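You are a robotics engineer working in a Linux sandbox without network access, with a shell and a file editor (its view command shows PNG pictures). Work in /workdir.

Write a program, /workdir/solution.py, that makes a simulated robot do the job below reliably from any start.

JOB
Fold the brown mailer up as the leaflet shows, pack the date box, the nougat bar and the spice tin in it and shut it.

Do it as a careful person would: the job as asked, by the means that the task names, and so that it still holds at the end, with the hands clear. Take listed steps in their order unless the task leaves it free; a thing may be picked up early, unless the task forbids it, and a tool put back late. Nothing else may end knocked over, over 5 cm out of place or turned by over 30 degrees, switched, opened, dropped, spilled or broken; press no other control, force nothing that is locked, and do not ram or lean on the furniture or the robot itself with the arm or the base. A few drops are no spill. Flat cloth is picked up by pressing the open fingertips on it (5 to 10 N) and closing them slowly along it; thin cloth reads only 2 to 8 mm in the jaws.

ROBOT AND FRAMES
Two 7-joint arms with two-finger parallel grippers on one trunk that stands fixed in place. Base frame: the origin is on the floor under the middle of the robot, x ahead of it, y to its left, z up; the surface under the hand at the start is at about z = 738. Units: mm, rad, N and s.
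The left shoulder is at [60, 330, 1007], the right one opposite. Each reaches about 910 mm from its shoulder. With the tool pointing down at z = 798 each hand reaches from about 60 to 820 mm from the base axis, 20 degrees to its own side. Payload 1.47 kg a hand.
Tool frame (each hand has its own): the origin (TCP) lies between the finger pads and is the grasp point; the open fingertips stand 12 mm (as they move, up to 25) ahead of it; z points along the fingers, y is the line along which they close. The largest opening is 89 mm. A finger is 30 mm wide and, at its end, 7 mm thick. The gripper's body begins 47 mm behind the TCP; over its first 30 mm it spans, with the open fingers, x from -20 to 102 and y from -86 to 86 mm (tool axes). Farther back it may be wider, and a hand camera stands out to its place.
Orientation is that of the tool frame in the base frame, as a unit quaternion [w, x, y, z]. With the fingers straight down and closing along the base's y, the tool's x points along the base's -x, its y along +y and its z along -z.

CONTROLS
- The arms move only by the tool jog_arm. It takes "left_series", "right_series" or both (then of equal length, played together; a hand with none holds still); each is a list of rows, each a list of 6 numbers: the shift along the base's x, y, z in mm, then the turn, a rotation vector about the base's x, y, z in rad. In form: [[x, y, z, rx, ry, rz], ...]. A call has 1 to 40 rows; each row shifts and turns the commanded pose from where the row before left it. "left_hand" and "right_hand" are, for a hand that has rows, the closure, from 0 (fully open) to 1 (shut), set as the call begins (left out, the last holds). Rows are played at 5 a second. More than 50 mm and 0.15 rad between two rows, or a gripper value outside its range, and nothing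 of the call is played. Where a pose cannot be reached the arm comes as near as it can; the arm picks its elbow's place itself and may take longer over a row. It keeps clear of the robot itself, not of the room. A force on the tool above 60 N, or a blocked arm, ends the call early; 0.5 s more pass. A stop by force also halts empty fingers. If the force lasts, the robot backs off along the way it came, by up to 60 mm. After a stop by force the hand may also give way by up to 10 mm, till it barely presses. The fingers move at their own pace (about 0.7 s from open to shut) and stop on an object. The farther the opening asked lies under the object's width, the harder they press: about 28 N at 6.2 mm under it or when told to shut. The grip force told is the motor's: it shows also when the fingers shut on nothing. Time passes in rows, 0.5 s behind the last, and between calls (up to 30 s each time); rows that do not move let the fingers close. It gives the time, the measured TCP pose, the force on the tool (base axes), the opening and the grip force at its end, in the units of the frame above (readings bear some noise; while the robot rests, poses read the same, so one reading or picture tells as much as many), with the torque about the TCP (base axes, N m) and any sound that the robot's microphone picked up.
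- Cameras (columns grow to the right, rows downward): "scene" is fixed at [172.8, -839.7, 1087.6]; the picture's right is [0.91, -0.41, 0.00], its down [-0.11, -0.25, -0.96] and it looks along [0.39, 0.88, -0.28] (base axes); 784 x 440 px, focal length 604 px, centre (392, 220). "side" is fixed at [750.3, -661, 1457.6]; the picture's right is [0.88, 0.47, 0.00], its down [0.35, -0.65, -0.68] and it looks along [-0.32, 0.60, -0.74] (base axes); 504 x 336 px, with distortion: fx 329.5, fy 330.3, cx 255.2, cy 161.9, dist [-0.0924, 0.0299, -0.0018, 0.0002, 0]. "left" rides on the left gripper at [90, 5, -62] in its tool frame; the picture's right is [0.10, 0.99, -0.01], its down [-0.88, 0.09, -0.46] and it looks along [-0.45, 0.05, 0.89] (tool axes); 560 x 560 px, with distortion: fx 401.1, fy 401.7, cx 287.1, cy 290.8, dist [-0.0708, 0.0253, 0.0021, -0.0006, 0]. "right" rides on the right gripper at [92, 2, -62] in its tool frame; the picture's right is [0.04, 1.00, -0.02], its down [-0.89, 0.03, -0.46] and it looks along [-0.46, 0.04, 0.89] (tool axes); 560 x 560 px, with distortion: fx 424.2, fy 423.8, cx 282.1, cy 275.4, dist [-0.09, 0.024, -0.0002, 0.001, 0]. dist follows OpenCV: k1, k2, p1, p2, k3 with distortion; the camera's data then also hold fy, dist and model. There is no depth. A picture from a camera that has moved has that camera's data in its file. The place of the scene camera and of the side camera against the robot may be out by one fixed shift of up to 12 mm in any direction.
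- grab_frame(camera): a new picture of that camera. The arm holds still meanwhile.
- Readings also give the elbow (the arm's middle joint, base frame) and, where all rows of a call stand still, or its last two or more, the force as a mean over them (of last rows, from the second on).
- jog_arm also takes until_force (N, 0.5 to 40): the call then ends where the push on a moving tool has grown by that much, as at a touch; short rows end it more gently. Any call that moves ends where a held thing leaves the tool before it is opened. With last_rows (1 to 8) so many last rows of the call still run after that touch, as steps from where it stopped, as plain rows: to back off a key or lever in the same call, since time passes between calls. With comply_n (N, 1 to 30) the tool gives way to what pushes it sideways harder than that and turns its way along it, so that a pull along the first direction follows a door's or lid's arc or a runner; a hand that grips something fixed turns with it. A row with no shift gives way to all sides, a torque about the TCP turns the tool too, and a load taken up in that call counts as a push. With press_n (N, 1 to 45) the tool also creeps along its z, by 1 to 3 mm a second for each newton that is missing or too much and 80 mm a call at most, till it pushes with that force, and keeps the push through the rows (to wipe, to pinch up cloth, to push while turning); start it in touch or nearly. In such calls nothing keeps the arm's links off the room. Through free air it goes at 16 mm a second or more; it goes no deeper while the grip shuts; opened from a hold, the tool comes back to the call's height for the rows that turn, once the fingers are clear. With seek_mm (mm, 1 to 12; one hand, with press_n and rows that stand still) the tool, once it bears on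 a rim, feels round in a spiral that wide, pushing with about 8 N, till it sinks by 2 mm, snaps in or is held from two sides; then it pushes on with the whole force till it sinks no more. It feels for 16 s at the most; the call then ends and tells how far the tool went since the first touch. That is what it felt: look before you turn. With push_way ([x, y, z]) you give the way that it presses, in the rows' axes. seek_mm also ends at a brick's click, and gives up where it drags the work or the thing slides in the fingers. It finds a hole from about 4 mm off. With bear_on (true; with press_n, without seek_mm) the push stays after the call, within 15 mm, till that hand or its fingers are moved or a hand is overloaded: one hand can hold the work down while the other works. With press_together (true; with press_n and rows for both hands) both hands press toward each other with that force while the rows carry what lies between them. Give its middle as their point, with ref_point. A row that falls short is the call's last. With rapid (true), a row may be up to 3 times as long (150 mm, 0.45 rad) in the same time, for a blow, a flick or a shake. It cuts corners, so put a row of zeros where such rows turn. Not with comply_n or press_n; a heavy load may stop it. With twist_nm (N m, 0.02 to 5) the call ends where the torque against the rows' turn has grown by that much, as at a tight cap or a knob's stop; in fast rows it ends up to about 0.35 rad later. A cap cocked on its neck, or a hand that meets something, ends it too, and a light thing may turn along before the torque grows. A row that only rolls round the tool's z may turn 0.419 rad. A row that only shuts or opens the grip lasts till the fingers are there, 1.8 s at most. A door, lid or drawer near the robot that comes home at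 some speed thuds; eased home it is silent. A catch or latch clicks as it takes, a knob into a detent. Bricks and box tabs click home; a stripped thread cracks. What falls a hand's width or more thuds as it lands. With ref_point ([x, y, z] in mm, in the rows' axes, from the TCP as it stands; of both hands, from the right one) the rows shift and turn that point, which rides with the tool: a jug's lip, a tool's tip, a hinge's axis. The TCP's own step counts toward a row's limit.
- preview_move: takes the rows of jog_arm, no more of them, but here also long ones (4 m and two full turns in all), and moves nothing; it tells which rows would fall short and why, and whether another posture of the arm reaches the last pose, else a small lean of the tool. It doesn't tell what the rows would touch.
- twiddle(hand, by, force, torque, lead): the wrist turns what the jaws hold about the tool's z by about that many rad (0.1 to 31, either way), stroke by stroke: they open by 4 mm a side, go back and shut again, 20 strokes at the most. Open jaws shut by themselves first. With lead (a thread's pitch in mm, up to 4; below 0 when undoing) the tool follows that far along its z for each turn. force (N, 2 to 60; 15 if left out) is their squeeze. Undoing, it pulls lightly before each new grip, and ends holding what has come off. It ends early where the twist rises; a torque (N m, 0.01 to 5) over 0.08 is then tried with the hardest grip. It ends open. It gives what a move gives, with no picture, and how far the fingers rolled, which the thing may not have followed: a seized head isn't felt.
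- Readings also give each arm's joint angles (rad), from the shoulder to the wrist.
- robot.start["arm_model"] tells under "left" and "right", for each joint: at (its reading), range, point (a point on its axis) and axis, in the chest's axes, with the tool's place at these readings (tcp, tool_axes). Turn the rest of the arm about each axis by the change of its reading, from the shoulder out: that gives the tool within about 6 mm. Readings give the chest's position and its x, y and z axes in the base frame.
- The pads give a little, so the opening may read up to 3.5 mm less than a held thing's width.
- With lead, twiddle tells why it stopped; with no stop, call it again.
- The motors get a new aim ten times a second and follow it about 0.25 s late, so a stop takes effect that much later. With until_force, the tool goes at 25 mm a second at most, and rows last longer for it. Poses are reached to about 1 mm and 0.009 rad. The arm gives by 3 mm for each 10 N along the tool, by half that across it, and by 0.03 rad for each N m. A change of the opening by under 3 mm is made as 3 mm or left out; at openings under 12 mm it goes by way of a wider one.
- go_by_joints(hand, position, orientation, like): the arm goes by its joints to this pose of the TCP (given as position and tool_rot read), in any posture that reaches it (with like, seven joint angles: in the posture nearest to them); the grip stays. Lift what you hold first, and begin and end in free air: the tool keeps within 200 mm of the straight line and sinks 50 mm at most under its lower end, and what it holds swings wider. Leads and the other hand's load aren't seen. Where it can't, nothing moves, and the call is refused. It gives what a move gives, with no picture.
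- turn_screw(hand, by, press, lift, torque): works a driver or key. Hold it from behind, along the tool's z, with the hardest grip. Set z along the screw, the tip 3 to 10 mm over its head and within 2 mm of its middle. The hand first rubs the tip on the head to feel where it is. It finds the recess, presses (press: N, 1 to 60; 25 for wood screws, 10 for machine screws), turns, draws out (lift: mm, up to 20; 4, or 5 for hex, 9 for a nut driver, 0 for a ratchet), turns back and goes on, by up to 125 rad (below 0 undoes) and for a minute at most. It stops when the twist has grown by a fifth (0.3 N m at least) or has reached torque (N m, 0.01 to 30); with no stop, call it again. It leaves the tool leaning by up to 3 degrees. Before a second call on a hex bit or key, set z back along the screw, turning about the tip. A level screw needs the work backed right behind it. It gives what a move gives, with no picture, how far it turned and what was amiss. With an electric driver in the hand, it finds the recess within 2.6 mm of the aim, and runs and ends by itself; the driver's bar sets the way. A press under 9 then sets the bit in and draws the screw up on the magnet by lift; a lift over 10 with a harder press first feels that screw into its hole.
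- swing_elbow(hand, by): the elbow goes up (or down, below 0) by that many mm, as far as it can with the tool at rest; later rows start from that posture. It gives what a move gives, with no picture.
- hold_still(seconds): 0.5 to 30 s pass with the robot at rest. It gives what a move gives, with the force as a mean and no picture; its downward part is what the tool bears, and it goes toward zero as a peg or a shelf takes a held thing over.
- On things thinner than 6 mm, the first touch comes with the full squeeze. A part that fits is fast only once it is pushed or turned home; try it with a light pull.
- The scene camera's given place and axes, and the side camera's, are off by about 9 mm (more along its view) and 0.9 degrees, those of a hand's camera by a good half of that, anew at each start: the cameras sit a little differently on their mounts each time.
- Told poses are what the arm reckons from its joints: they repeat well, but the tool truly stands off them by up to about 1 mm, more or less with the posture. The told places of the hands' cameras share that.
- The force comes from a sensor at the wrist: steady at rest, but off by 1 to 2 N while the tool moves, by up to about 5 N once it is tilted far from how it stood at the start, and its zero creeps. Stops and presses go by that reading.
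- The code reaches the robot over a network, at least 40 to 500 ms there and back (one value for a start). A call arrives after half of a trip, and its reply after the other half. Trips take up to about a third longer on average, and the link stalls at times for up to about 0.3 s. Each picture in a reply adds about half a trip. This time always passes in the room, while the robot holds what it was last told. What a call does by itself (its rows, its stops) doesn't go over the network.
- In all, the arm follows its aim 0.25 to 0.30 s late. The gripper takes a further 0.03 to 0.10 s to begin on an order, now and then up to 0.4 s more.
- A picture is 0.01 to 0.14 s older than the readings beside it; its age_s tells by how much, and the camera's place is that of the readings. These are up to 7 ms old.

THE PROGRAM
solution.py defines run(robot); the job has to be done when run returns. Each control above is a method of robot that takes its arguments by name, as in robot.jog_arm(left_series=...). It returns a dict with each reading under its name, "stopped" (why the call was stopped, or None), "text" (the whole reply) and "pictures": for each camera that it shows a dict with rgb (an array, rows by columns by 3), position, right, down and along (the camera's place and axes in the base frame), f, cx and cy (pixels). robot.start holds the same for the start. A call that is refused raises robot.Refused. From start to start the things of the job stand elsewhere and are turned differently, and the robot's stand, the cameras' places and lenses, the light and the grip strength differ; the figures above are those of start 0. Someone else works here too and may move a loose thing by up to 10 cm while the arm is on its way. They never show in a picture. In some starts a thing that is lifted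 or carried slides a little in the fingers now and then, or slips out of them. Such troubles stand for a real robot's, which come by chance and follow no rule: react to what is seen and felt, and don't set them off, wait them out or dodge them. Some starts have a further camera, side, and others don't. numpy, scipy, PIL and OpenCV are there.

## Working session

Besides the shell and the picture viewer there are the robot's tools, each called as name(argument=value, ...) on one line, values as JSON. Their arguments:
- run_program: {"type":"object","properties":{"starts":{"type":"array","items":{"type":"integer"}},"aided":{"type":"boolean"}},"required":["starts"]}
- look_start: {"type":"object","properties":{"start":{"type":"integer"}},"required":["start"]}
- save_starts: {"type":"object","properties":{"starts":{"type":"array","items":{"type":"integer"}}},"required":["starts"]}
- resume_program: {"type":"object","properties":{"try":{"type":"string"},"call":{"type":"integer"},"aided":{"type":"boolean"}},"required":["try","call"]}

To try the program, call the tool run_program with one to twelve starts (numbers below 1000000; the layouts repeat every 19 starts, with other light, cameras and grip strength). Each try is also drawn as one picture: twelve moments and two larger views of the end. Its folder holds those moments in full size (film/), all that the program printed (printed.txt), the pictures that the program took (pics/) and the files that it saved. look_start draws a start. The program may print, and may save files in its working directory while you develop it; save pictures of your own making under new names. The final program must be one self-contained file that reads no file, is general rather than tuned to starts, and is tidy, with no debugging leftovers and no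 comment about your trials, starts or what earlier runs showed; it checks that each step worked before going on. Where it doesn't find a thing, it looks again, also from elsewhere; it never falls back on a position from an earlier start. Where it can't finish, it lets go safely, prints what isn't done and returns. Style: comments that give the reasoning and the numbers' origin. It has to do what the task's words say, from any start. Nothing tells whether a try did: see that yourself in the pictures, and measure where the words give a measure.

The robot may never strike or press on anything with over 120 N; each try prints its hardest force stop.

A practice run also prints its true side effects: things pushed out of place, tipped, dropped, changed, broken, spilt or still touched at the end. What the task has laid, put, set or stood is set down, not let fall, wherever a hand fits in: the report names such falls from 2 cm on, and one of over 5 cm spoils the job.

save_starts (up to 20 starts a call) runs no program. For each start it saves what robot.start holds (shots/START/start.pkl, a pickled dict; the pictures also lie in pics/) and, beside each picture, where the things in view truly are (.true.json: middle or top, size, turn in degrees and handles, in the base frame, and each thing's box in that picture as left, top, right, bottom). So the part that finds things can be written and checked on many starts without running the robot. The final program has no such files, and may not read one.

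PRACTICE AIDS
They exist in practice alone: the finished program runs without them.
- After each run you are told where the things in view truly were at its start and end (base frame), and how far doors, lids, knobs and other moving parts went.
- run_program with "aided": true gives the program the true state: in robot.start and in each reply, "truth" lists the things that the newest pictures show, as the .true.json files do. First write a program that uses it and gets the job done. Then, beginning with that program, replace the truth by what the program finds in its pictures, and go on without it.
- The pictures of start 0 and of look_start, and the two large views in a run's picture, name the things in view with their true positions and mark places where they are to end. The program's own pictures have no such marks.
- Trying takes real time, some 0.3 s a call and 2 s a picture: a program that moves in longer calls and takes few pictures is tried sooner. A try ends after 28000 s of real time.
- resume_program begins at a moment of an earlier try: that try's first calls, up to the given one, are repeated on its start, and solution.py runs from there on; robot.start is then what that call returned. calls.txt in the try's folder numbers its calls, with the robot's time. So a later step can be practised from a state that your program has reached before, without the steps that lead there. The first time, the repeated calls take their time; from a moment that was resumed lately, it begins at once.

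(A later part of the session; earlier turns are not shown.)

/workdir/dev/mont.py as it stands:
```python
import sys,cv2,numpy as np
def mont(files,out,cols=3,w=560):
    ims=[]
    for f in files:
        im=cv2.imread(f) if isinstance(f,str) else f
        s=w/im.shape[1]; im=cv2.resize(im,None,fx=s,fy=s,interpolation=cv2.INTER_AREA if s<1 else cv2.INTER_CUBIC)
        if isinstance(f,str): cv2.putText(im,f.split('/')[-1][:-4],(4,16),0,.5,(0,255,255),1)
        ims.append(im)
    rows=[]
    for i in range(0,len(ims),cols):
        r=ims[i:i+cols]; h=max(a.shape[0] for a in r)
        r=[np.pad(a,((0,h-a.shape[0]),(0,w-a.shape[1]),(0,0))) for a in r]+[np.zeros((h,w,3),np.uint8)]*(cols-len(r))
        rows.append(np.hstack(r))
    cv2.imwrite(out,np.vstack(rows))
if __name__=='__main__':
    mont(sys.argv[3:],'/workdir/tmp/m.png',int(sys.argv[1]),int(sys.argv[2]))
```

```bash
cd /workdir && grep -n "until_force" src/*.py; cat src/g_run.py
```

```text
src/e_goods.py:107:    if bench.go(hand, grip, good.width + 26, until_force=4) and bench.where(hand)[2] > 15:
src/e_goods.py:125:    bench.go(hand, raised(place, -2), until_force=4)
src/e_goods.py:295:        if bench.go(hand, fingers(hand, bench.mailer, 14, -5), speed=15, until_force=3):
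src/e_goods.py:303:                          for hand in HANDS}, until_force=15)
src/e_goods.py:315:    if not bench.go(hand, raised(on, -25), until_force=4):
src/f_fold.py:57:            bench.go(hand, under_lid(bench, hand), until_force=3)
src/f_fold.py:314:        if bench.go(hand, fingers(83, 39, 60, -8), until_force=11):
src/f_fold.py:338:        bench.go(hand, tilted(0, y=34), speed=10, until_force=25)
src/g_run.py:32:    if bench.go(hand, fingers(-37, 15, 8, 0), until_force=5) and bench.where(hand)[2] > 19:
src/g_run.py:158:    bench.go("right", on_lid(bench, -6, 92, 0), speed=10, until_force=20)

# ---------------------------------------------------------------------------------------------
# Packing and shutting

AT_THE_BACK = 22.0   # with the date box's middle behind this y, the nougat bar fits before it
# About half of the difference in likeness between each good and card.
STANDS_OUT = {"date box": 0.2, "nougat bar": 0.17, "spice tin": 0.9}


def seen_in_box(bench, hand, name):
    """Where a good lies in the box, as its y; told by its colour from above. Card in the box's
    shade can pass for pink or orange, so only what stands out from the card round it counts."""
    bench.look(hand, view=np.add(ABOVE, (20 * bench.tries, 0, 0, 20 * bench.tries)))
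    picture = bench.picture(hand)
    grid = np.array(list(product(range(-80, 81), range(-54, 55), [CARD + GOODS_HEIGHT])))
    points = bench.mailer.to_base(grid)
    likeness = picture.sample(picture.likeness[name], points)
    coloured = ((picture.sample(picture.coloured[name], points) > 0.5)
                & (likeness > np.median(likeness) + STANDS_OUT[name]))
    if coloured.sum() < COLOUR_SHARE[name] * np.prod(GOODS[name]):
        raise Setback(f"the {name} doesn't show in the box")
    return np.percentile(grid[coloured, 1], [3, 97]).mean()


def push_back(bench, hand):
    """The wide knuckles let the date box down only in the middle of the box. Fingers that open
    between it and the front wall then push it to the back, without pushing the box about."""
    def fingers(y, z, lean, opening):
        return bench.at(hand, 0, y, z, 90, (0, lean), opening)

    bench.go(hand, [fingers(-30, z, 8, 0) for z in (190, 75, 75)] + [fingers(-37, 30, 8, 0)], 0)
    if bench.go(hand, fingers(-37, 15, 8, 0), until_force=5) and bench.where(hand)[2] > 19:
        bench.hands.lift(hand, 160)   # the fingers came down on it
        return
    for opening, lean in ((14, 4), (35, 0)):
        bench.go(hand, [fingers(opening / 2 - 34 - lean / 2, 15, lean, opening)] * 2, opening)
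    bench.go(hand, [fingers(-16, z, 0, 26) for z in (15, 190)], 26)


def slid(bench, hand, name):
    """How far a long good has slid toward the hand's camera, which sees that end's lower edge."""
    if name == "spice tin":
        return 0.0
    good, picture = bench.goods[name], bench.picture(hand)
    tcp, axes = tool_frame(bench.hands.measured(hand))
    foot = np.array(list(product(range(20, 90), (-8, 0, 8), [tip_reach(good.width) + GRIP_Z])))
    coloured = picture.sample(picture.coloured[name], tcp + foot @ axes.T) > 0.5
    return np.clip(foot[coloured, 0].max() - good.length / 2, -20, 20) if coloured.any() else 0.0


def seat(bench, name):
    """The y and the height for a good. The date box lies at the back, the nougat bar before it
    and the tin on top of the two, all clear of the flaps that come down inside the walls. If the
    date box has stayed in front, the nougat bar goes on it and the tin behind it."""
    if name == "date box":
        return -3, CARD
    dates = bench.packed["date box"]
    on_top = CARD + GOODS_HEIGHT
    if name == "nougat bar":
        return (-19, CARD) if dates > AT_THE_BACK else (np.clip(dates, -25, 12), on_top)
    return (12, on_top) if dates > AT_THE_BACK else (26, CARD)


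def put_in(bench, name):
    y, floor = seat(bench, name)
    with picked_up(bench, name) as hand:
        lifted = bench.hands.aim[hand]
        turn = 0 if name == "spice tin" else np.copysign(90, SIDE[hand] * lifted[3])
        fingers = partial(bench.at, hand, turn=turn, opening=bench.goods[name].width)
        bench.look(OTHER[hand], view=AFAR)
        carry(bench, hand, [raised(lifted, bench.table + CARRY_Z - lifted[2]),
                            fingers(220, -15, CARRY_Z), fingers(0, -15, CARRY_Z)], 120)
        bench.look(OTHER[hand], view=AFAR)
        place = fingers(0, y, floor + GRIP_Z, point=(slid(bench, hand, name), 0, 0))
        bench.go(hand, raised(place, 30), speed=60)
        # Jaws that open by more than 5 mm across the box wedge themselves in it.
        put_down(bench, hand, place, GOODS_HEIGHT + 2, 4.0 if turn else 9.0)
    bench.go(hand, [raised(place, 75), fingers(20, -30, 200)], speed=100)
    bench.rest(OTHER[hand])
    return hand


def pack(bench, name):
    hand = "left"
    if bench.tries or bench.goods[name] is None:
        with suppress(Setback):   # a good that has fallen into the box doesn't show on the table
            bench.survey()
        bench.let_go()
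    if bench.goods[name] is not None:
        hand = put_in(bench, name)
    y = seen_in_box(bench, hand, name)
    for _ in range(2):
        if name == "date box" and y <= AT_THE_BACK:
            push_back(bench, hand)
            y = seen_in_box(bench, hand, name)
    bench.rest(hand)
    bench.packed[name] = y
    del bench.goods[name]


def on_lid(bench, angle, along, opening, lean=0.0, off=0.0):
    """The right hand's rear fingertip on the lid, which is open by angle, this far along from
    its crease."""
    c, s = cos_sin(angle)
    off += CARD / 2
    return bench.at("right", 0, WALL_Y - along * c + off * s, HINGE_Z + along * s + off * c,
                    90, (0, lean), opening, (0, -opening / 2, 0))


def tuck_in(bench, wide):
    """The right hand goes astride the ridge of the lid, which is open by the angle wide. Its rear
    finger brings the lid down, and its front finger bends the tuck flap in past the front wall."""
    rear = partial(on_lid, bench)

    def behind(angle, off=0.0):
        return rear(angle, np.interp(angle, [38, 70, 110, 130], [93, 87, 87, 94]), FULL,
                    np.interp(angle, [70, 120], [10, 25]), off)

    def straddle(angle, tuck, lean):
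        """So deep over the ridge that the front fingertip bends the tuck flap to this angle."""
        (c, s), (flap_c, flap_s) = cos_sin(angle - lean), cos_sin(tuck - angle + lean)
        depth = (56 - 1.5 / s - 1.5 / flap_s) / (c / s + flap_c / flap_s)
        return rear(angle, LID - (depth + 1.5 * c) / s, 56, lean)

    def go(path, opening=None, **options):
        bench.go("right", path, opening, **options)
        if np.linalg.norm(bench.hands.force("right")) > 14:   # the creases resist with up to 6 N
            raise Setback("the lid is jammed")

    clear = rear(max(wide, 90), 105, FULL) - rear(max(wide, 90), 0, FULL)
    go([bench.at("right", 150, 60, 260, 90), behind(wide, 15) + clear, behind(wide, 15)], FULL)
    go([behind(angle) for angle in np.linspace(wide, 38, 10)], speed=60)
    go([rear(38, 93, 56, 10)] * 2, 56)
    tuck = TUCKED + 2 + 3 * bench.tries   # the lid yields by a few degrees of that
    go([straddle(38, *bend) for bend in np.linspace((50, 10), (tuck, 0), 8)])
    # The hand turns with the lid, because a finger that slid along the sprung flap would lock it.
    # Once the flap's end is under the rim, the hand moves on toward the front and lets it go.
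    go([straddle(angle, tuck, angle - 38) for angle in range(35, 22, -3)])
    go([rear(angle, along, 56, lean) for angle, along, lean in
        ((22, 62, -17), (17, 72, -8), (10, 82, 0), (5, 92, 0))], speed=25)
    for opening in (38, 20, 0):
        go(rear(4, 92, opening), opening, speed=20)


def shut_lid(bench):
    """The left hand lies on a side wall and holds the box, and the right one shuts the lid. The
    left fingertips keep to the wall's outer half, since the lid's edge passes close by it."""
    bench.look("right", "lid")
    bench.go("left", [bench.at("left", 220, -30, 130, 0, (20, 0))]
             + [bench.at("left", x, -2, z, -90, (82, 0), 50, (-HALF_FINGER, 0, 0))
                for x, z in ((130, 80), (EAR_X + 1, 66))], 50)
    bench.hands.bear_down("left", 30)
    wide = 90 - bench.look("right", "lid")
    if wide > 20:
        tuck_in(bench, wide)
    else:
        bench.go("right", [raised(on_lid(bench, wide, 92, 0), by) for by in (90, 10)], 0)
    bench.go("right", on_lid(bench, -6, 92, 0), speed=10, until_force=20)
    down = bench.where("right")[2] < RIM + 2
    bench.hands.wait(15)
    # Only the tuck flap's friction keeps the lid down, and a lid that is let go fast jumps up.
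    bench.go("right", raised(bench.hands.aim["right"], 16), speed=2)
    bench.hands.lift("right", 30)
    bench.hands.lift("left", 30)
    bench.let_go()
    bench.mailer.folds.update({"lid": 90, "tuck": 90})
    if bench.look("right", "lid") < 83 or not down:
        raise Setback("the lid doesn't stay down")
    bench.let_go()


# ---------------------------------------------------------------------------------------------
# The job

STEPS = [("find the things", find_things),
         ("lay the blank out", lay_out),
         ("measure the blank", calibrate),
         ("lift the lid's edge", lift_lid),
         ("lift the front wall's edge", lift_front),
         ("fold up the front and the back wall", fold_walls),
         ("fold in the right ears", partial(fold_ears, hand="right")),
         ("fold in the left ears", partial(fold_ears, hand="left")),
         ("raise the left outer wall", partial(start_side_wall, hand="left")),
         ("fold the right side wall", partial(fold_side_wall, hand="right", hold=hold_ears)),
         ("fold the left side wall", partial(fold_side_wall, hand="left", hold=pinch_wall)),
         ("fold the tuck flap and the left wing", fold_left_flaps),
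         ("fold the right wing and lean the lid back", fold_right_flaps),
         *((f"pack the {name}", partial(pack, name=name)) for name in GOODS),
         ("shut the lid", shut_lid)]


def run(robot):
    bench = Bench(robot)
    for number, (task, step) in enumerate(STEPS):
        for bench.tries in range(4):
            try:
                step(bench)
                break
            except (Setback, robot.Refused) as setback:
                print(f"Setback while trying to {task}: {setback}")
                bench.let_go()
                if str(setback) == OUT_OF_REACH:
                    bench.straighten(beyond=0)
        else:
            print("Not done:", "; ".join(task for task, _ in STEPS[number:]))
            return
        bench.straighten()
    print("The mailer is folded, packed and shut.")
```

```bash
cd /workdir && dev/st 097_start166 15 0 150 | tail -22; dev/st 097_start166 15 1 150 | tail -16;  dev/st 097_start166 16 0 150 | head -40
```

```text
@741 spice tin [301 -491 17 52 49] 
 742 take_hold:848 t1468 R[-468.9 220.2 157.4]F[-0 -0 0]w88.7/0.1 
 743 look_closely:837 t1470 R[-494.8 245.3 127.9]F[-0 -0 -0]w88.7/0 
@744 spice tin [297 -492 2 57 50] 
 745 look_closely:837 t1472 R[-495.2 250.0 57.6]F[-0 -1 0]w88.7/0.1 
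@746 spice tin [299 -492 167 50 50] 
 747 take_hold:868 t1474 R[-495.3 247.1 52.8]F[-0 -1 0]w88.7/0.1 
 748 take_hold:869 t1476 R[-495.2 247.7 12.8]F[-0 -1 0]w76.0/0 
 749 take_hold:872/grip t1477 R[-495.1 247.8 7.1]F[-0 -1 0]w50.0/19 
 750 carry:879 t1479 R[-495.2 247.9 37.1]F[-0 -1 -0]w50.0/20 
 751 put_in:1677/look t1482 L[210.1 1.8 256.6]F[1 -0 -0]w88.4/0 
@752 look [517.7 12.9 749.2 92.7]  sh[0.90 0.90] F=89 B=89 L=-38 T=58 LW=94 RW=92
 753 carry:879 t1486 R[-309.6 70.5 92.8]F[-0 -1 -0]w43.5/0.1 stopped in row 14 (right hand): the held thing left the tool
 754 carry:879 t1490 R[-0.3 -15.2 94.4]F[-0 -1 0]w43.5/0 
 755 picked_up:908 t1495 R[-494.2 242.0 94.4]F[-0 -0 0]w43.5/0.1 
 756 put_down:887 t1500 R[-494.5 242.3 4.6]F[-0 -0 0]w43.5/0 
 757 put_down:890/grip t1501 R[-494.6 242.3 6.1]F[-0 -0 -0]w52.9/0 
 758 put_down:891 t1504 R[-494.3 241.8 30.5]F[-0 -0 0]w52.9/0.1 
## Setback while trying to pack the spice tin: the good slipped out of the fingers
 759 ease_off:589 t1505 R[-494.3 241.7 34.4]F[-0 -0 -0]w70.7/0.1 
 760 free:746/lift t1507 R[-493.9 242.6 124.2]F[-0 -0 -0]w70.7/0 
 761 let_go:761 t1511 L[228.5 -42.6 161.4]F[1 0 -0]w88.4/0.1 R[-230.7 -22.6 155.8]F[-0 -0 -0]w70.7/0.1 
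 777 take_hold:872/grip t1533 R[-334.1 66.5 7.9]F[-0 -1 0]w50.0/20 
 778 carry:879 t1535 R[-334.1 67.3 38.0]F[-0 -0 -0]w50.0/20 
 779 put_in:1677/look t1538 L[209.1 1.2 256.3]F[1 -0 -0]w88.4/0 
@780 look [498.2 -25.1 749.2 89.3]  sh[0.70 0.70] F=89 B=89 L=-38 T=58 LW=94 RW=92
 781 carry:879 t1543 R[-0.1 -15.8 94.2]F[-0 -1 -0]w50.0/20 
 782 put_in:1680/look t1544 L[209.5 1.1 256.3]F[0 0 -0]w88.4/0 
@783 look [498.2 -24.7 749.2 89.3]  sh[0.72 0.72] F=89 B=89 L=-38 T=58 LW=94 RW=92
 784 put_in:1682 t1546 R[0.4 11.2 58.9]F[-0 -1 -0]w50.0/19 
 785 put_down:887 t1549 R[0.4 10.7 29.0]F[-0 -1 0]w50.0/19 stopped in row 2 (right hand): touch
 786 put_down:890/grip t1550 R[0.4 10.7 30.6]F[-0 -0 0]w58.8/0.2 
 787 put_down:891 t1553 R[-0.1 11.1 54.9]F[-0 -1 -0]w58.8/0.1 
 788 put_in:1685 t1555 R[-20.0 -30.2 202.5]F[-0 -1 -0]w58.8/0 
 789 put_in:1686/rest t1558 L[230.3 -48.8 162.3]F[0 0 -0]w88.4/0.1 
 790 seen_in_box:1620/look t1560 R[-60.1 0.2 257.0]F[-0 -1 0]w88.7/0 
@791 look [500.2 -24.7 749.2 89.9]  sh[0.50 0.50] F=89 B=89 L=-38 T=58 LW=94 RW=92
 793 pack:1703/rest t1563 R[-229.8 -50.3 162.1]F[-0 -1 0]w88.7/0 
== 16 shut the lid (try 0) call 793 t1563
 794 shut_lid:1755/look t1566 R[-149.5 0.8 256.7]F[-0 -1 0]w88.7/0 
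@795 look [498.8 -25.0 749.2 90.0]  sh[0.69 0.69 0.69 0.69] F=89 B=89 L=-38 T=58 LW=94 RW=92
 796 shut_lid:1756 t1573 L[86.5 -1.0 80.0]F[1 0 -0]w50.3/0.2 
 797 shut_lid:1759/bear_down t1574 L[86.2 -0.7 75.7]F[4 4 31]w51.2/1.5 
 798 shut_lid:1760/look t1576 L[86.2 -0.7 75.8]F[4 3 31]w51.2/1.9 R[-149.4 1.2 257.3]F[-0 -1 -0]w88.7/0.1 
@799 look [498.8 -25.1 749.2 89.9]  sh[0.67 0.67 0.67 0.67] F=89 B=89 L=-38 T=58 LW=94 RW=92
 800 tuck_in:1738 t1580 L[86.3 -0.6 75.9]F[4 4 32]w51.2/1.8 R[1.0 87.8 141.2]F[-0 -1 -0]w88.7/0 
 801 tuck_in:1739 t1585 L[83.3 -1.4 74.9]F[-3 -3 28]w50.8/1.3 R[3.4 -52.3 138.8]F[-8 19 25]w89.2/1.3 
## Setback while trying to shut the lid: the lid is jammed
 802 ease_off:589 t1586 L[83.1 -3.8 75.2]F[-3 -5 28]w50.8/2 R[4.8 -59.1 139.9]F[-4 12 7]w89.2/0.9 
 803 free:746/lift t1588 L[83.3 -2.7 75.2]F[-1 -2 29]w49.6/0.1 R[4.3 -64.5 228.1]F[-0 -1 0]w88.7/0.1 
 804 ease_off:589 t1589 L[90.5 0.9 73.2]F[1 0 -0]w67.7/0 
 805 free:746/lift t1590 L[180.9 -0.3 82.4]F[1 0 -0]w67.7/0.1 
 806 let_go:761 t1597 L[229.2 -50.3 155.8]F[0 0 -0]w67.7/0 R[-229.6 -52.0 161.8]F[-0 -1 0]w88.4/0.1 
```

View /workdir/runs/097_start166/film.png

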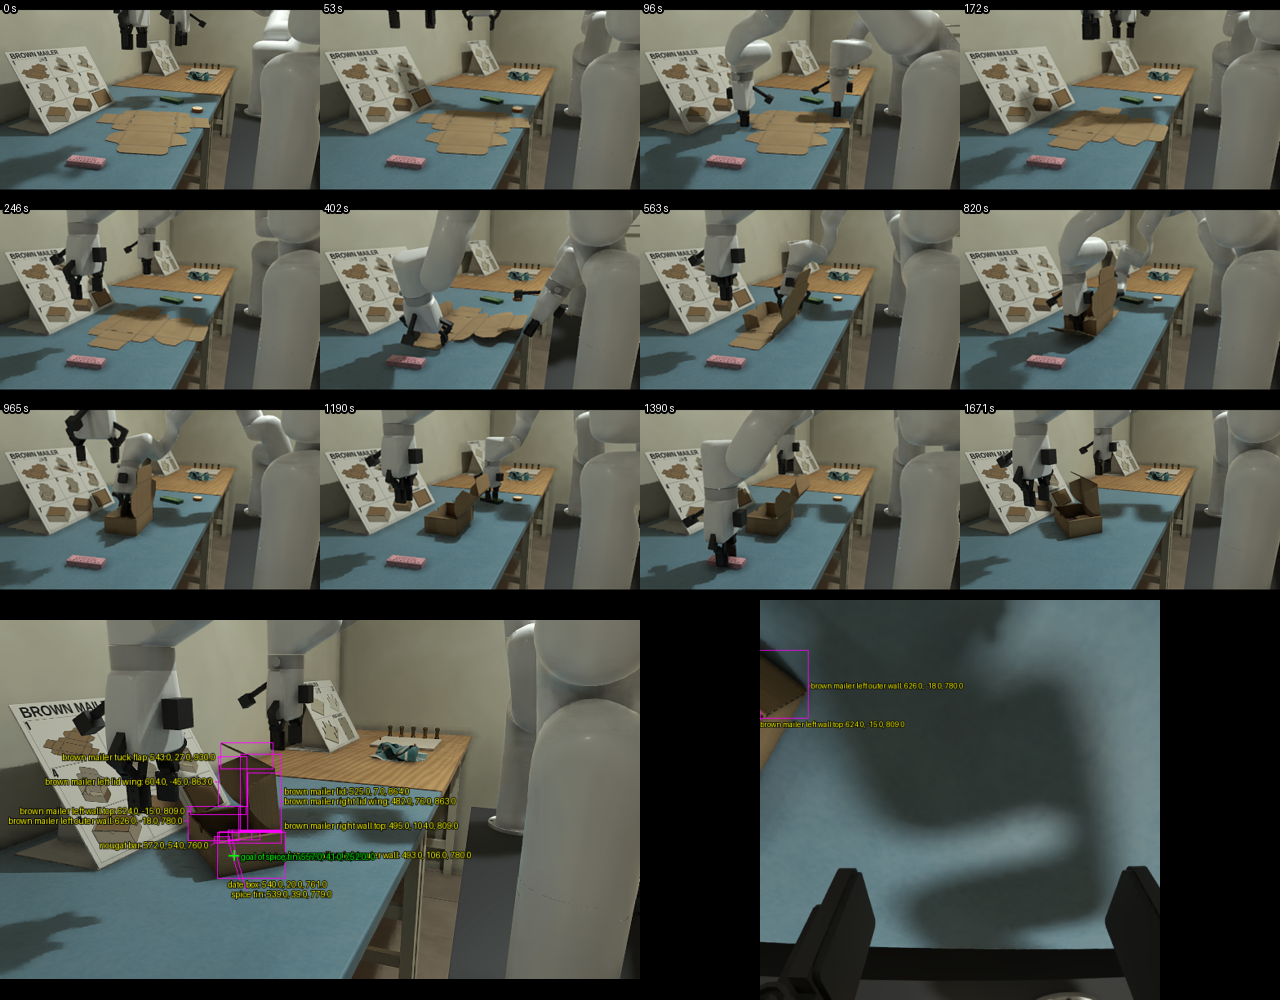

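```bash
cd /workdir && dev/st 097_start166 15 1 150 | head -16; cat dev/pl.py; python dev/pl.py 097_start166 3 520 752 780 783 791 795 799
```

```text
== 15 pack the spice tin (try 1) call 761 t1511
 762 survey:713 t1515 L[435.9 -22.5 401.2]F[1 0 -0]w88.4/0.1 R[-462.3 18.5 401.7]F[-0 -1 -0]w88.7/0.2 
 765 survey:713 t1518 L[156.3 -8.9 401.6]F[1 0 -0]w88.4/0.1 R[-183.3 5.0 401.8]F[-0 -0 -0]w88.7/0 
@767 spice tin [467 -326 1 52 47] 
@767 survey [517.7 12.9 749.2 92.7]  sh[] F=89 B=89 L=-38 T=58 LW=94 RW=92
 768 let_go:761 t1522 L[227.6 -42.3 161.3]F[1 0 -0]w88.4/0.1 R[-231.5 -22.1 162.1]F[-0 -0 0]w88.7/0.1 
 769 look_closely:837 t1524 R[-336.3 66.5 128.5]F[-0 -1 0]w88.7/0.1 
@770 spice tin None 
 771 look_closely:837 t1526 R[-386.4 68.1 168.7]F[-0 -1 -0]w88.7/0 
@772 spice tin [466 -324 22 48 48] 
 773 look_closely:837 t1528 R[-333.9 66.6 57.9]F[-0 -0 0]w88.7/0.1 
@774 spice tin [466 -324 160 48 48] 
 775 take_hold:868 t1530 R[-334.0 66.3 53.4]F[-0 -1 0]w88.7/0 
 776 take_hold:869 t1532 R[-334.2 66.5 12.9]F[-0 -1 0]w73.6/0 
 777 take_hold:872/grip t1533 R[-334.1 66.5 7.9]F[-0 -1 0]w50.0/20 
 778 carry:879 t1535 R[-334.1 67.3 38.0]F[-0 -0 -0]w50.0/20 
"""load pictures of a run"""
import pickle,glob,cv2,numpy as np,sys,types
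S=types.ModuleType('S'); exec(compile(''.join(open(f).read() for f in sorted(glob.glob('/workdir/src/*.py'))),'solution','exec'),S.__dict__)
from mont import mont
def load(pat):
    out=[]
    for d in sorted(glob.glob('/workdir/runs/'+pat+('' if '_' in pat else '*'))):
        try: L=pickle.load(open(d+'/pics.pkl','rb'))
        except Exception: continue
        fs=sorted(glob.glob(d+'/pics/*.png'),key=lambda f:int(f.split('/')[-1].split('_')[0]))[-len(L):]
        for e,f in zip(L,fs):
            assert f.endswith(e['cam']+'.png'),(f,e['cam']); e['file']=f; e['run']=d.split('/')[-1]; e['T']={t['name']:t for t in e['truth'] or []}; out.append(e)
    return out
def img(e): return cv2.imread(e['file'])
def pic(e,mount=None): return S.Picture(dict(e['data'],rgb=img(e)[...,::-1]),np.array(e['state']['mounts'][e['cam']]) if mount is None else mount)
def mailer(e): m=S.Mailer(e['state']['origin'],e['state']['yaw']); m.folds.update(e['state']['folds']); return m
def tag(e,im=None):
    im=img(e) if im is None else im; cv2.putText(im,'%s #%d %s'%(e['run'],e['n'],e['who'].split(':')[0]),(4,22),0,.7,(0,255,255),2); return im
if __name__=='__main__':
    L=load(sys.argv[1]); ns=sys.argv[4:]
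    mont([tag(e) for e in L if not ns or str(e['n']) in ns or any(not n.isdigit() and n in e['who'] for n in ns)],'/workdir/tmp/m.png',int(sys.argv[2]),int(sys.argv[3]))
```

View /workdir/tmp/m.png

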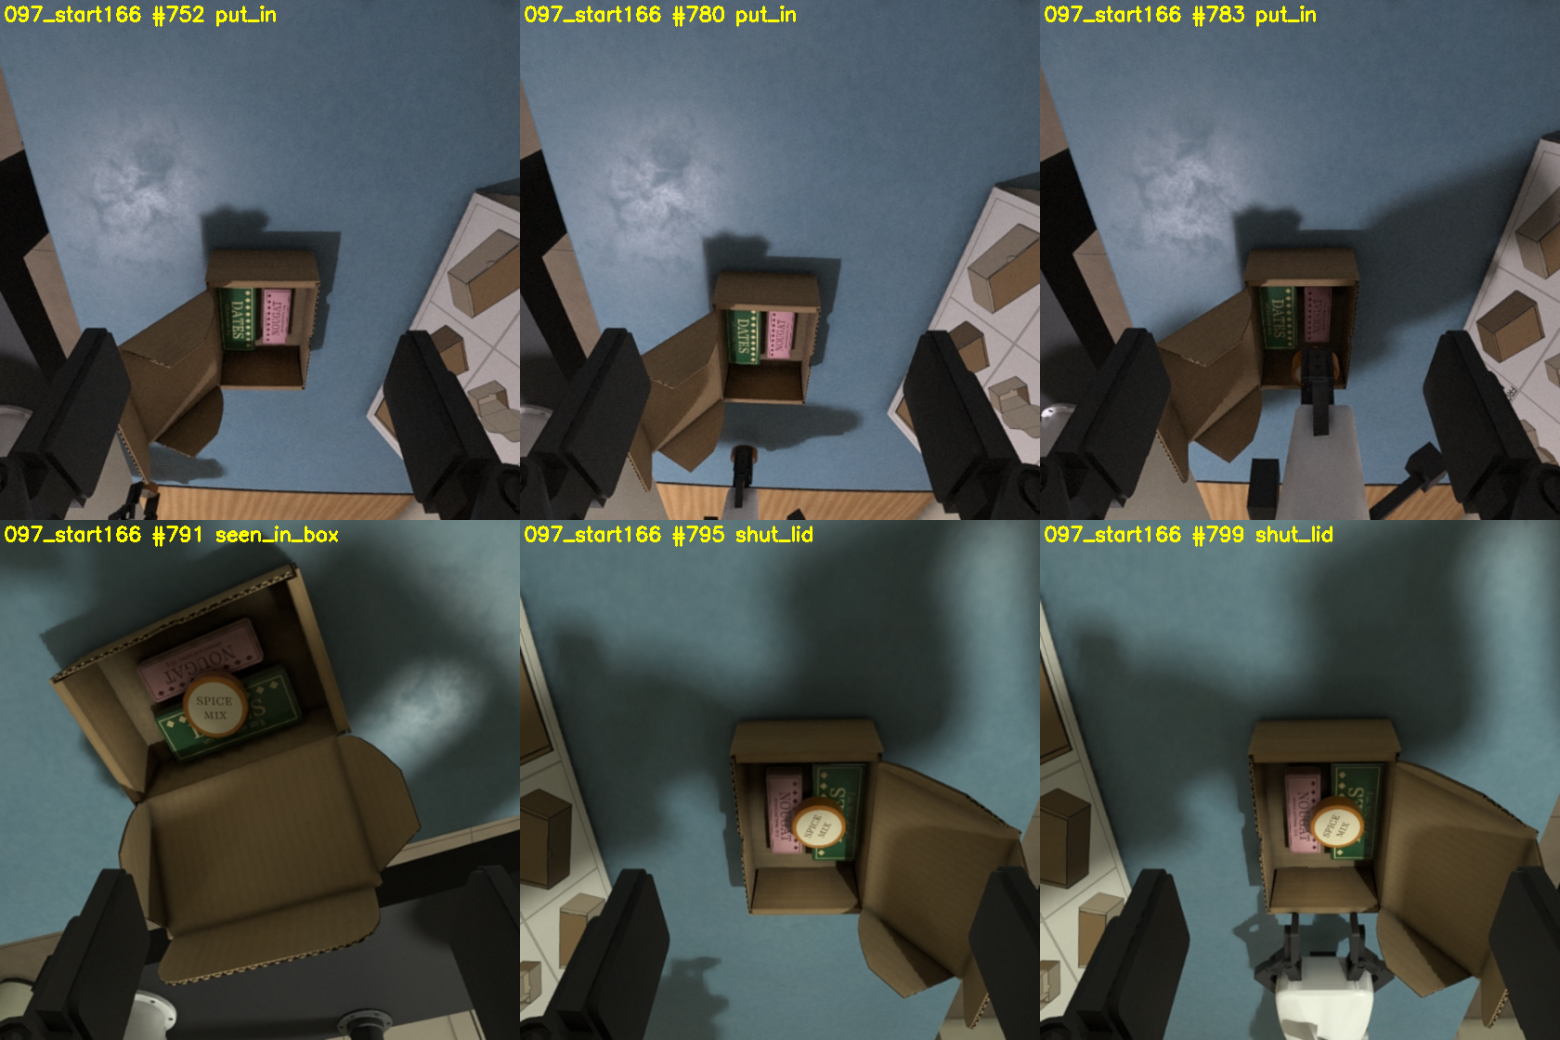

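```bash
cd /workdir && cat src/d_bench.py; sed -n 76,192p src/b_vision.py
```

```text
# ---------------------------------------------------------------------------------------------
# The work place

# Both hands reach all round the mailer when its bottom lies here with the lid toward the robot.
SPOT = np.array([520.0, 0.0, 0.0])
SPOT_YAW = 90.0

# Places and turns, in the mailer's frame, from which a hand looks at it.
ABOVE = (40, 0, 245, 0)
BESIDE = (150, 0, 245, 90)
AFAR = (210, 0, 245, 90)


class Bench:
    """What is known of the mailer and the goods, and moves in the mailer's frame."""

    def __init__(self, robot):
        self.robot = robot
        self.hands = Hands(robot)
        self.mailer = Mailer(SPOT + (0, 0, 738), SPOT_YAW)   # only the middle of the first search
        self.spot = SPOT.copy()
        self.mounts = {hand: np.zeros(6) for hand in HANDS}
        self.goods = dict.fromkeys(GOODS)   # those still to be packed, and where they were seen
        self.packed = {}                    # y in the mailer's frame of those that are in it
        self.overview = []
        self.tries = 0                      # how often the present step has failed

    @property
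    def table(self):
        return self.mailer.origin[2]

    def at(self, hand, x, y, z, turn=0.0, lean=(0.0, 0.0), opening=0.0, point=(0.0, 0.0, 0.0)):
        """A pose in the mailer's frame, mirrored for the right hand, so that +x is always that
        hand's own side. At turn 0 its camera is toward the front, at 90 outward."""
        side, yaw = SIDE[hand], self.mailer.yaw
        return pose(*self.mailer.to_base((side * x, y, z)), yaw - 90 + side * turn,
                    (rotation((0, 0, yaw)) @ (side * lean[0], lean[1], 0))[:2], opening,
                    (point[0], side * point[1], point[2]))

    def where(self, hand):
        """The measured place of the fingers, mirrored like the poses of at."""
        return self.mailer.from_base(self.hands.measured(hand)[:3]) * (SIDE[hand], 1, 1)

    def go(self, hand, path, opening=None, **options):
        openings = None if opening is None else {hand: opening}
        return self.hands.move({hand: path}, openings, **options)

    def resting(self, hand):
        middle = np.clip(self.mailer.origin[1], -100, 100)
        return pose(SPOT[0] + 30, middle + SIDE[hand] * 230, self.table + 150)

    def rest(self, *hands):
        self.hands.move({hand: self.resting(hand) for hand in hands}, speed=200)

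    def unwind(self, *hands):
        """Bring arms into a known posture: elbow up, the wrist in the middle of its range.
        A hand may swing wide on the way, so it first rises above the mailer's lid."""
        high = self.table + 340
        for hand in sorted(hands, key=lambda hand: SIDE[hand] * self.hands.aim[hand][1]):
            if self.hands.aim[hand][2] < high - 60:
                with suppress(Setback):
                    self.hands.lift(hand, high - self.hands.aim[hand][2])
            self.hands.go_by_joints(hand, pose(SPOT[0], SHOULDER[hand][1], high),
                                    [0, -0.05, 0, 1.75, 0, 1.45, 0])

    def straighten(self, beyond=1.2):
        """An elbow drifts sideways as its hand works, until the arm's first joint is at its end.
        Unwind and rest the arms in which that joint is beyond this angle."""
        wound = [hand for hand in HANDS if abs(self.hands.joints(hand)[0]) >= beyond]
        with suppress(Setback, self.robot.Refused):
            self.unwind(*wound)
            self.rest(*wound)

    def picture(self, hand):
        return Picture(self.robot.grab_frame(camera=hand)["pictures"][hand], self.mounts[hand])

    def view(self, poses):
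        """Pictures from these poses. Two still rows let the lagging arms come to rest."""
        self.hands.move({hand: [p] * 3 for hand, p in poses.items()}, dict.fromkeys(poses, FULL),
                        speed=220)
        return [self.picture(hand) for hand in poses]

    def look(self, hand, crease=None, view=BESIDE):
        """Find the mailer anew, if need be from further places. Gives that crease's angle."""
        for shift in ((0, 0, 0, 0), (10, -40, 40, 0), (40, 30, 70, 0)):
            pictures = self.view({hand: self.at(hand, *np.add(view, shift))})
            guesses = [deepcopy(self.mailer) for _ in range(2)]
            search_mailer(guesses[1], pictures, (120, 120), 40)   # in case it was moved
            if 5 < self.mailer.folds["back"] < 30:   # or in case it has tipped onto its lid
                guesses.append(deepcopy(self.mailer))
                guesses[2].folds["bottom"] = self.mailer.folds["back"]
            shares = []
            for guess in guesses:
                if crease:
                    fit_mailer(guess, pictures)
                    scan_crease(guess, *pictures, crease)
                loose = [name for name in ("bottom", "front", "back") if 5 < guess.folds[name] < 89]
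                shares.append(fit_mailer(guess, pictures, loose))
            best = np.argmax([shares[0] + 0.1] + shares[1:])
            if shares[best] > 0.3:
                self.mailer = guesses[best]
                self.mailer.folds["bottom"] = 0.0   # the next hand that holds it lays it flat
                return self.mailer.folds.get(crease)
        raise Setback("the mailer doesn't show as it should")

    def survey(self, blank=False):
        """Find the goods, and if asked the flat blank, from high above. Whatever doesn't show
        from the first places is looked for from further ones."""
        self.overview = []
        for places in (((520, 450, 0), (520, 170, 0)),
                       ((380, 400, 10), (520, 480, 22), (640, 330, 0))):
            for x, y, tilt in places:
                self.overview += self.view({
                    hand: pose(x, side * y, self.table + 390, side * 90, (0, -side * tilt))
                    for hand, side in SIDE.items()})
            missing = []
            if blank:
                self.mailer = Mailer(SPOT + (0, 0, self.table), SPOT_YAW)
                search_mailer(self.mailer, self.overview, (200, 340), 180)
                if fit_mailer(self.mailer, self.overview, tolerance=8) < 0.3:
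                    missing.append("mailer")
            self.goods = {name: find_good(name, self.overview, self.table) for name in self.goods}
            missing += [name for name, good in self.goods.items() if good is None]
            if not missing:
                return
        raise Setback(f"not found: {', '.join(missing)}")

    def bare(self, places):
        """Whether the bare table showed at these places in the last survey."""
        points = np.insert(places, 2, self.table, axis=-1)
        return np.any([picture.sample(picture.blue, points) > 0.5 for picture in self.overview], 0)

    def free(self, hand):
        """Open a hand and draw it off: upward, or backward if it lies nearly level. Ears spring
        against the opened jaws, so that the mailer could rise with them and jam there. Jaws that
        have room along the mailer therefore go on opening as they rise clear of its side flap."""
        opening = self.hands.opening(hand) + 18
        self.hands.ease_off(hand, opening)
        _, across, back = -tool_frame(self.hands.aim[hand])[1].T
        way, rise = back if back[2] < 0.75 else (0, 0, 1), 90
        if abs(across[:2] @ cos_sin(self.mailer.yaw)) > 0.9 and 19.5 < opening < 26:
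            for opening in (39, 61):
                self.hands.lift(hand, 16, way)
                self.hands.grip(hand, opening)
                rise -= 16
        self.hands.lift(hand, rise, way)

    def let_go(self, last=None):
        """Free the hands that are down at the work, and take both aside. Unless told otherwise,
        the one that presses harder goes last, so that the other can't lift the mailer."""
        paths = {}
        for hand in sorted(HANDS, key=lambda hand: (hand == last, self.hands.force(hand)[2])):
            rest = self.resting(hand)
            _, y, z = self.hands.measured(hand)[:3] - rest[:3]
            if z < (80 if SIDE[hand] * y < -30 else -10):
                with suppress(Setback):
                    self.free(hand)
            p = self.hands.aim[hand]
            paths[hand] = [np.r_[p[0], rest[1], max(p[2], rest[2]), p[3:]], rest]
        with suppress(Setback):
            self.hands.move(paths, speed=200)



def contrast(picture, points, outward):
    """For each edge point, how much it has card inside and table outside, from -1 to 1."""
    inside, outside = (np.clip(picture.sample(picture.warmth, points + way * outward), -0.2, 0.3)
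                       for way in (-1, 1))
    return np.nan_to_num(inside - outside) / 0.5


def search_mailer(mailer, pictures, reach, swing):
    """Try places within reach (x, y) and turns within swing, coarse to fine; keep the best."""
    for step, turn_step in ((20, 10), (6, 3)):
        shifts = np.array([(x, y, 0) for x in np.arange(-reach[0], reach[0] + 1, step)
                           for y in np.arange(-reach[1], reach[1] + 1, step)])
        turns = np.arange(-swing, swing + 1, turn_step)
        scores = np.zeros((len(turns), len(shifts)))
        for picture in pictures:
            edge = mailer.silhouette(picture.eye)
            some = slice(None, None, max(1, len(edge.points) // 70))
            for row, turn in zip(scores, rotation(np.outer(turns, (0, 0, 1)))):
                points = (edge.points[some] - mailer.origin) @ turn.T + mailer.origin
                row += contrast(picture, points + shifts[:, None],
                                0.8 * step * edge.outward[some] @ turn.T).sum(1)
        best_turn, best_shift = np.unravel_index(scores.argmax(), scores.shape)
        mailer.origin += shifts[best_shift]
        mailer.yaw = nearest(mailer.yaw + turns[best_turn], 90)
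        reach, swing = (24, 24), 12


def find_edges(picture, edge, reach):
    """How far outward (mm) of each silhouette point the card ends; NaN where no end shows."""
    offsets = np.arange(-reach - 4, reach + 4.1, 0.5)
    profile = picture.sample(picture.warmth,
                             edge.points[:, None] + offsets[:, None] * edge.outward[:, None])
    seen = ~np.isnan(profile).any(1)
    profile = np.clip(np.nan_to_num(profile), -0.6, 0.5)
    level = uniform_filter1d(profile, 5, axis=1)
    at = (level[:, 5:-11] - level[:, 11:-5]).argmax(1) + 8
    rows = np.arange(len(at))
    card, ground = level[rows, at - 6], level[rows, at + 6]
    # The share of card colour in a window across the edge gives its place within the window.
    window = profile[rows[:, None], at[:, None] + np.arange(-4, 5)]
    share = (window - ground[:, None]) / np.maximum(card - ground, 0.01)[:, None]
    found = offsets[at] + 0.5 * (np.clip(share, 0, 1).sum(1) - 4.5)
    return np.where(seen & (card > 0.1) & (card - ground > 0.24), found, np.nan)


def fit_mailer(mailer, pictures, creases=(), mounts=(), tolerance=1.5):
    """Fit the mailer's place to the card's edges, and with it the named creases or the cameras'
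    mounts. Gives the share of the silhouette that was found within tolerance."""
    def apply(values):
        mailer.origin[:2], mailer.yaw = values[:2], values[2]
        rest = list(values[3:])
        for name in creases:
            mailer.folds[name] = rest.pop(0)
        for mount, part in zip(mounts, np.reshape(rest, (-1, 6))):
            mount[:] = part

    def misfit(values):
        apply(values)
        turns, shifts = mailer.frames()
        errors = []
        for picture, panel, flat, target, normal in matches:
            points = np.einsum("nij,nj->ni", turns[panel], flat) + shifts[panel]
            errors.append(np.sum((picture.project(points) - target) * normal, axis=1))
        return np.concatenate(errors + [(values - prior) / spread])

    # A weak pull toward the present values steadies whatever the pictures don't show.
    prior = np.concatenate([mailer.origin[:2], [mailer.yaw],
                            [mailer.folds[name] for name in creases], *mounts])
    spread = np.array([100.0] * 3 + [30.0] * len(creases)
                      + [10, 10, 10, 1, 1, 1] * len(mounts))
    leeway = np.array([np.inf] * 3 + [6.0] * len(creases) + [np.inf] * 6 * len(mounts))
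    values = prior
    for reach in (14, 7, 3):
        matches, in_view = [], 0
        for picture in pictures:
            edge = mailer.silhouette(picture.eye)
            in_view += np.isfinite(picture.sample(picture.warmth, edge.points)).sum()
            offset = find_edges(picture, edge, reach)
            ok = np.isfinite(offset)
            found = edge.points[ok] + offset[ok, None] * edge.outward[ok]
            target = picture.project(found)
            normal = picture.project(found + edge.outward[ok]) - target
            normal /= np.sum(normal ** 2, axis=1, keepdims=True)   # errors come out in mm
            matches.append((picture, edge.panel[ok], edge.flat[ok], target, normal))
        values = least_squares(misfit, values, bounds=(prior - leeway, prior + leeway),
                               loss="cauchy", f_scale=reach / 4, x_scale="jac", max_nfev=20).x
        errors = misfit(values)[:-len(prior)]
    return np.sum(np.abs(errors) < tolerance) / max(in_view, 40)


def shadow(mailer, picture):
    """The pixels that the mailer covers."""
    mask = np.zeros(picture.warmth.shape, np.uint8)
    for panel, turn, shift in zip(PANELS.values(), *mailer.frames()):
        corners = np.vstack([np.insert(panel.outline, 2, face * CARD / 2, 1) for face in (-1, 1)])
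        pixels = np.round(picture.project(corners @ turn.T + shift)).astype(np.int32)
        cv2.fillConvexPoly(mask, cv2.convexHull(pixels), 1)
    return mask > 0


def scan_crease(mailer, picture, name):
    """Fold a crease to the angle at which the mailer covers the most card and the least table.
    What is neither, the floor or a hand in front, counts a little against it. The floor is 0.2
    to 0.35 less warm than card. Only the lid bends backward."""
    def score(angle):
        mailer.folds[name] = angle
        return evidence[shadow(mailer, picture)].sum() - abs(angle - expected)

    expected = mailer.folds[name]
    card = np.percentile(picture.warmth[shadow(mailer, picture)], 60)
    evidence = np.interp(picture.warmth - card, [-0.2, -0.12], [-0.4, 1])
    evidence[picture.blue] = -1
    mailer.folds[name] = max(np.arange(-60.0 if name == "lid" else 0.0, 101, 2), key=score)
```

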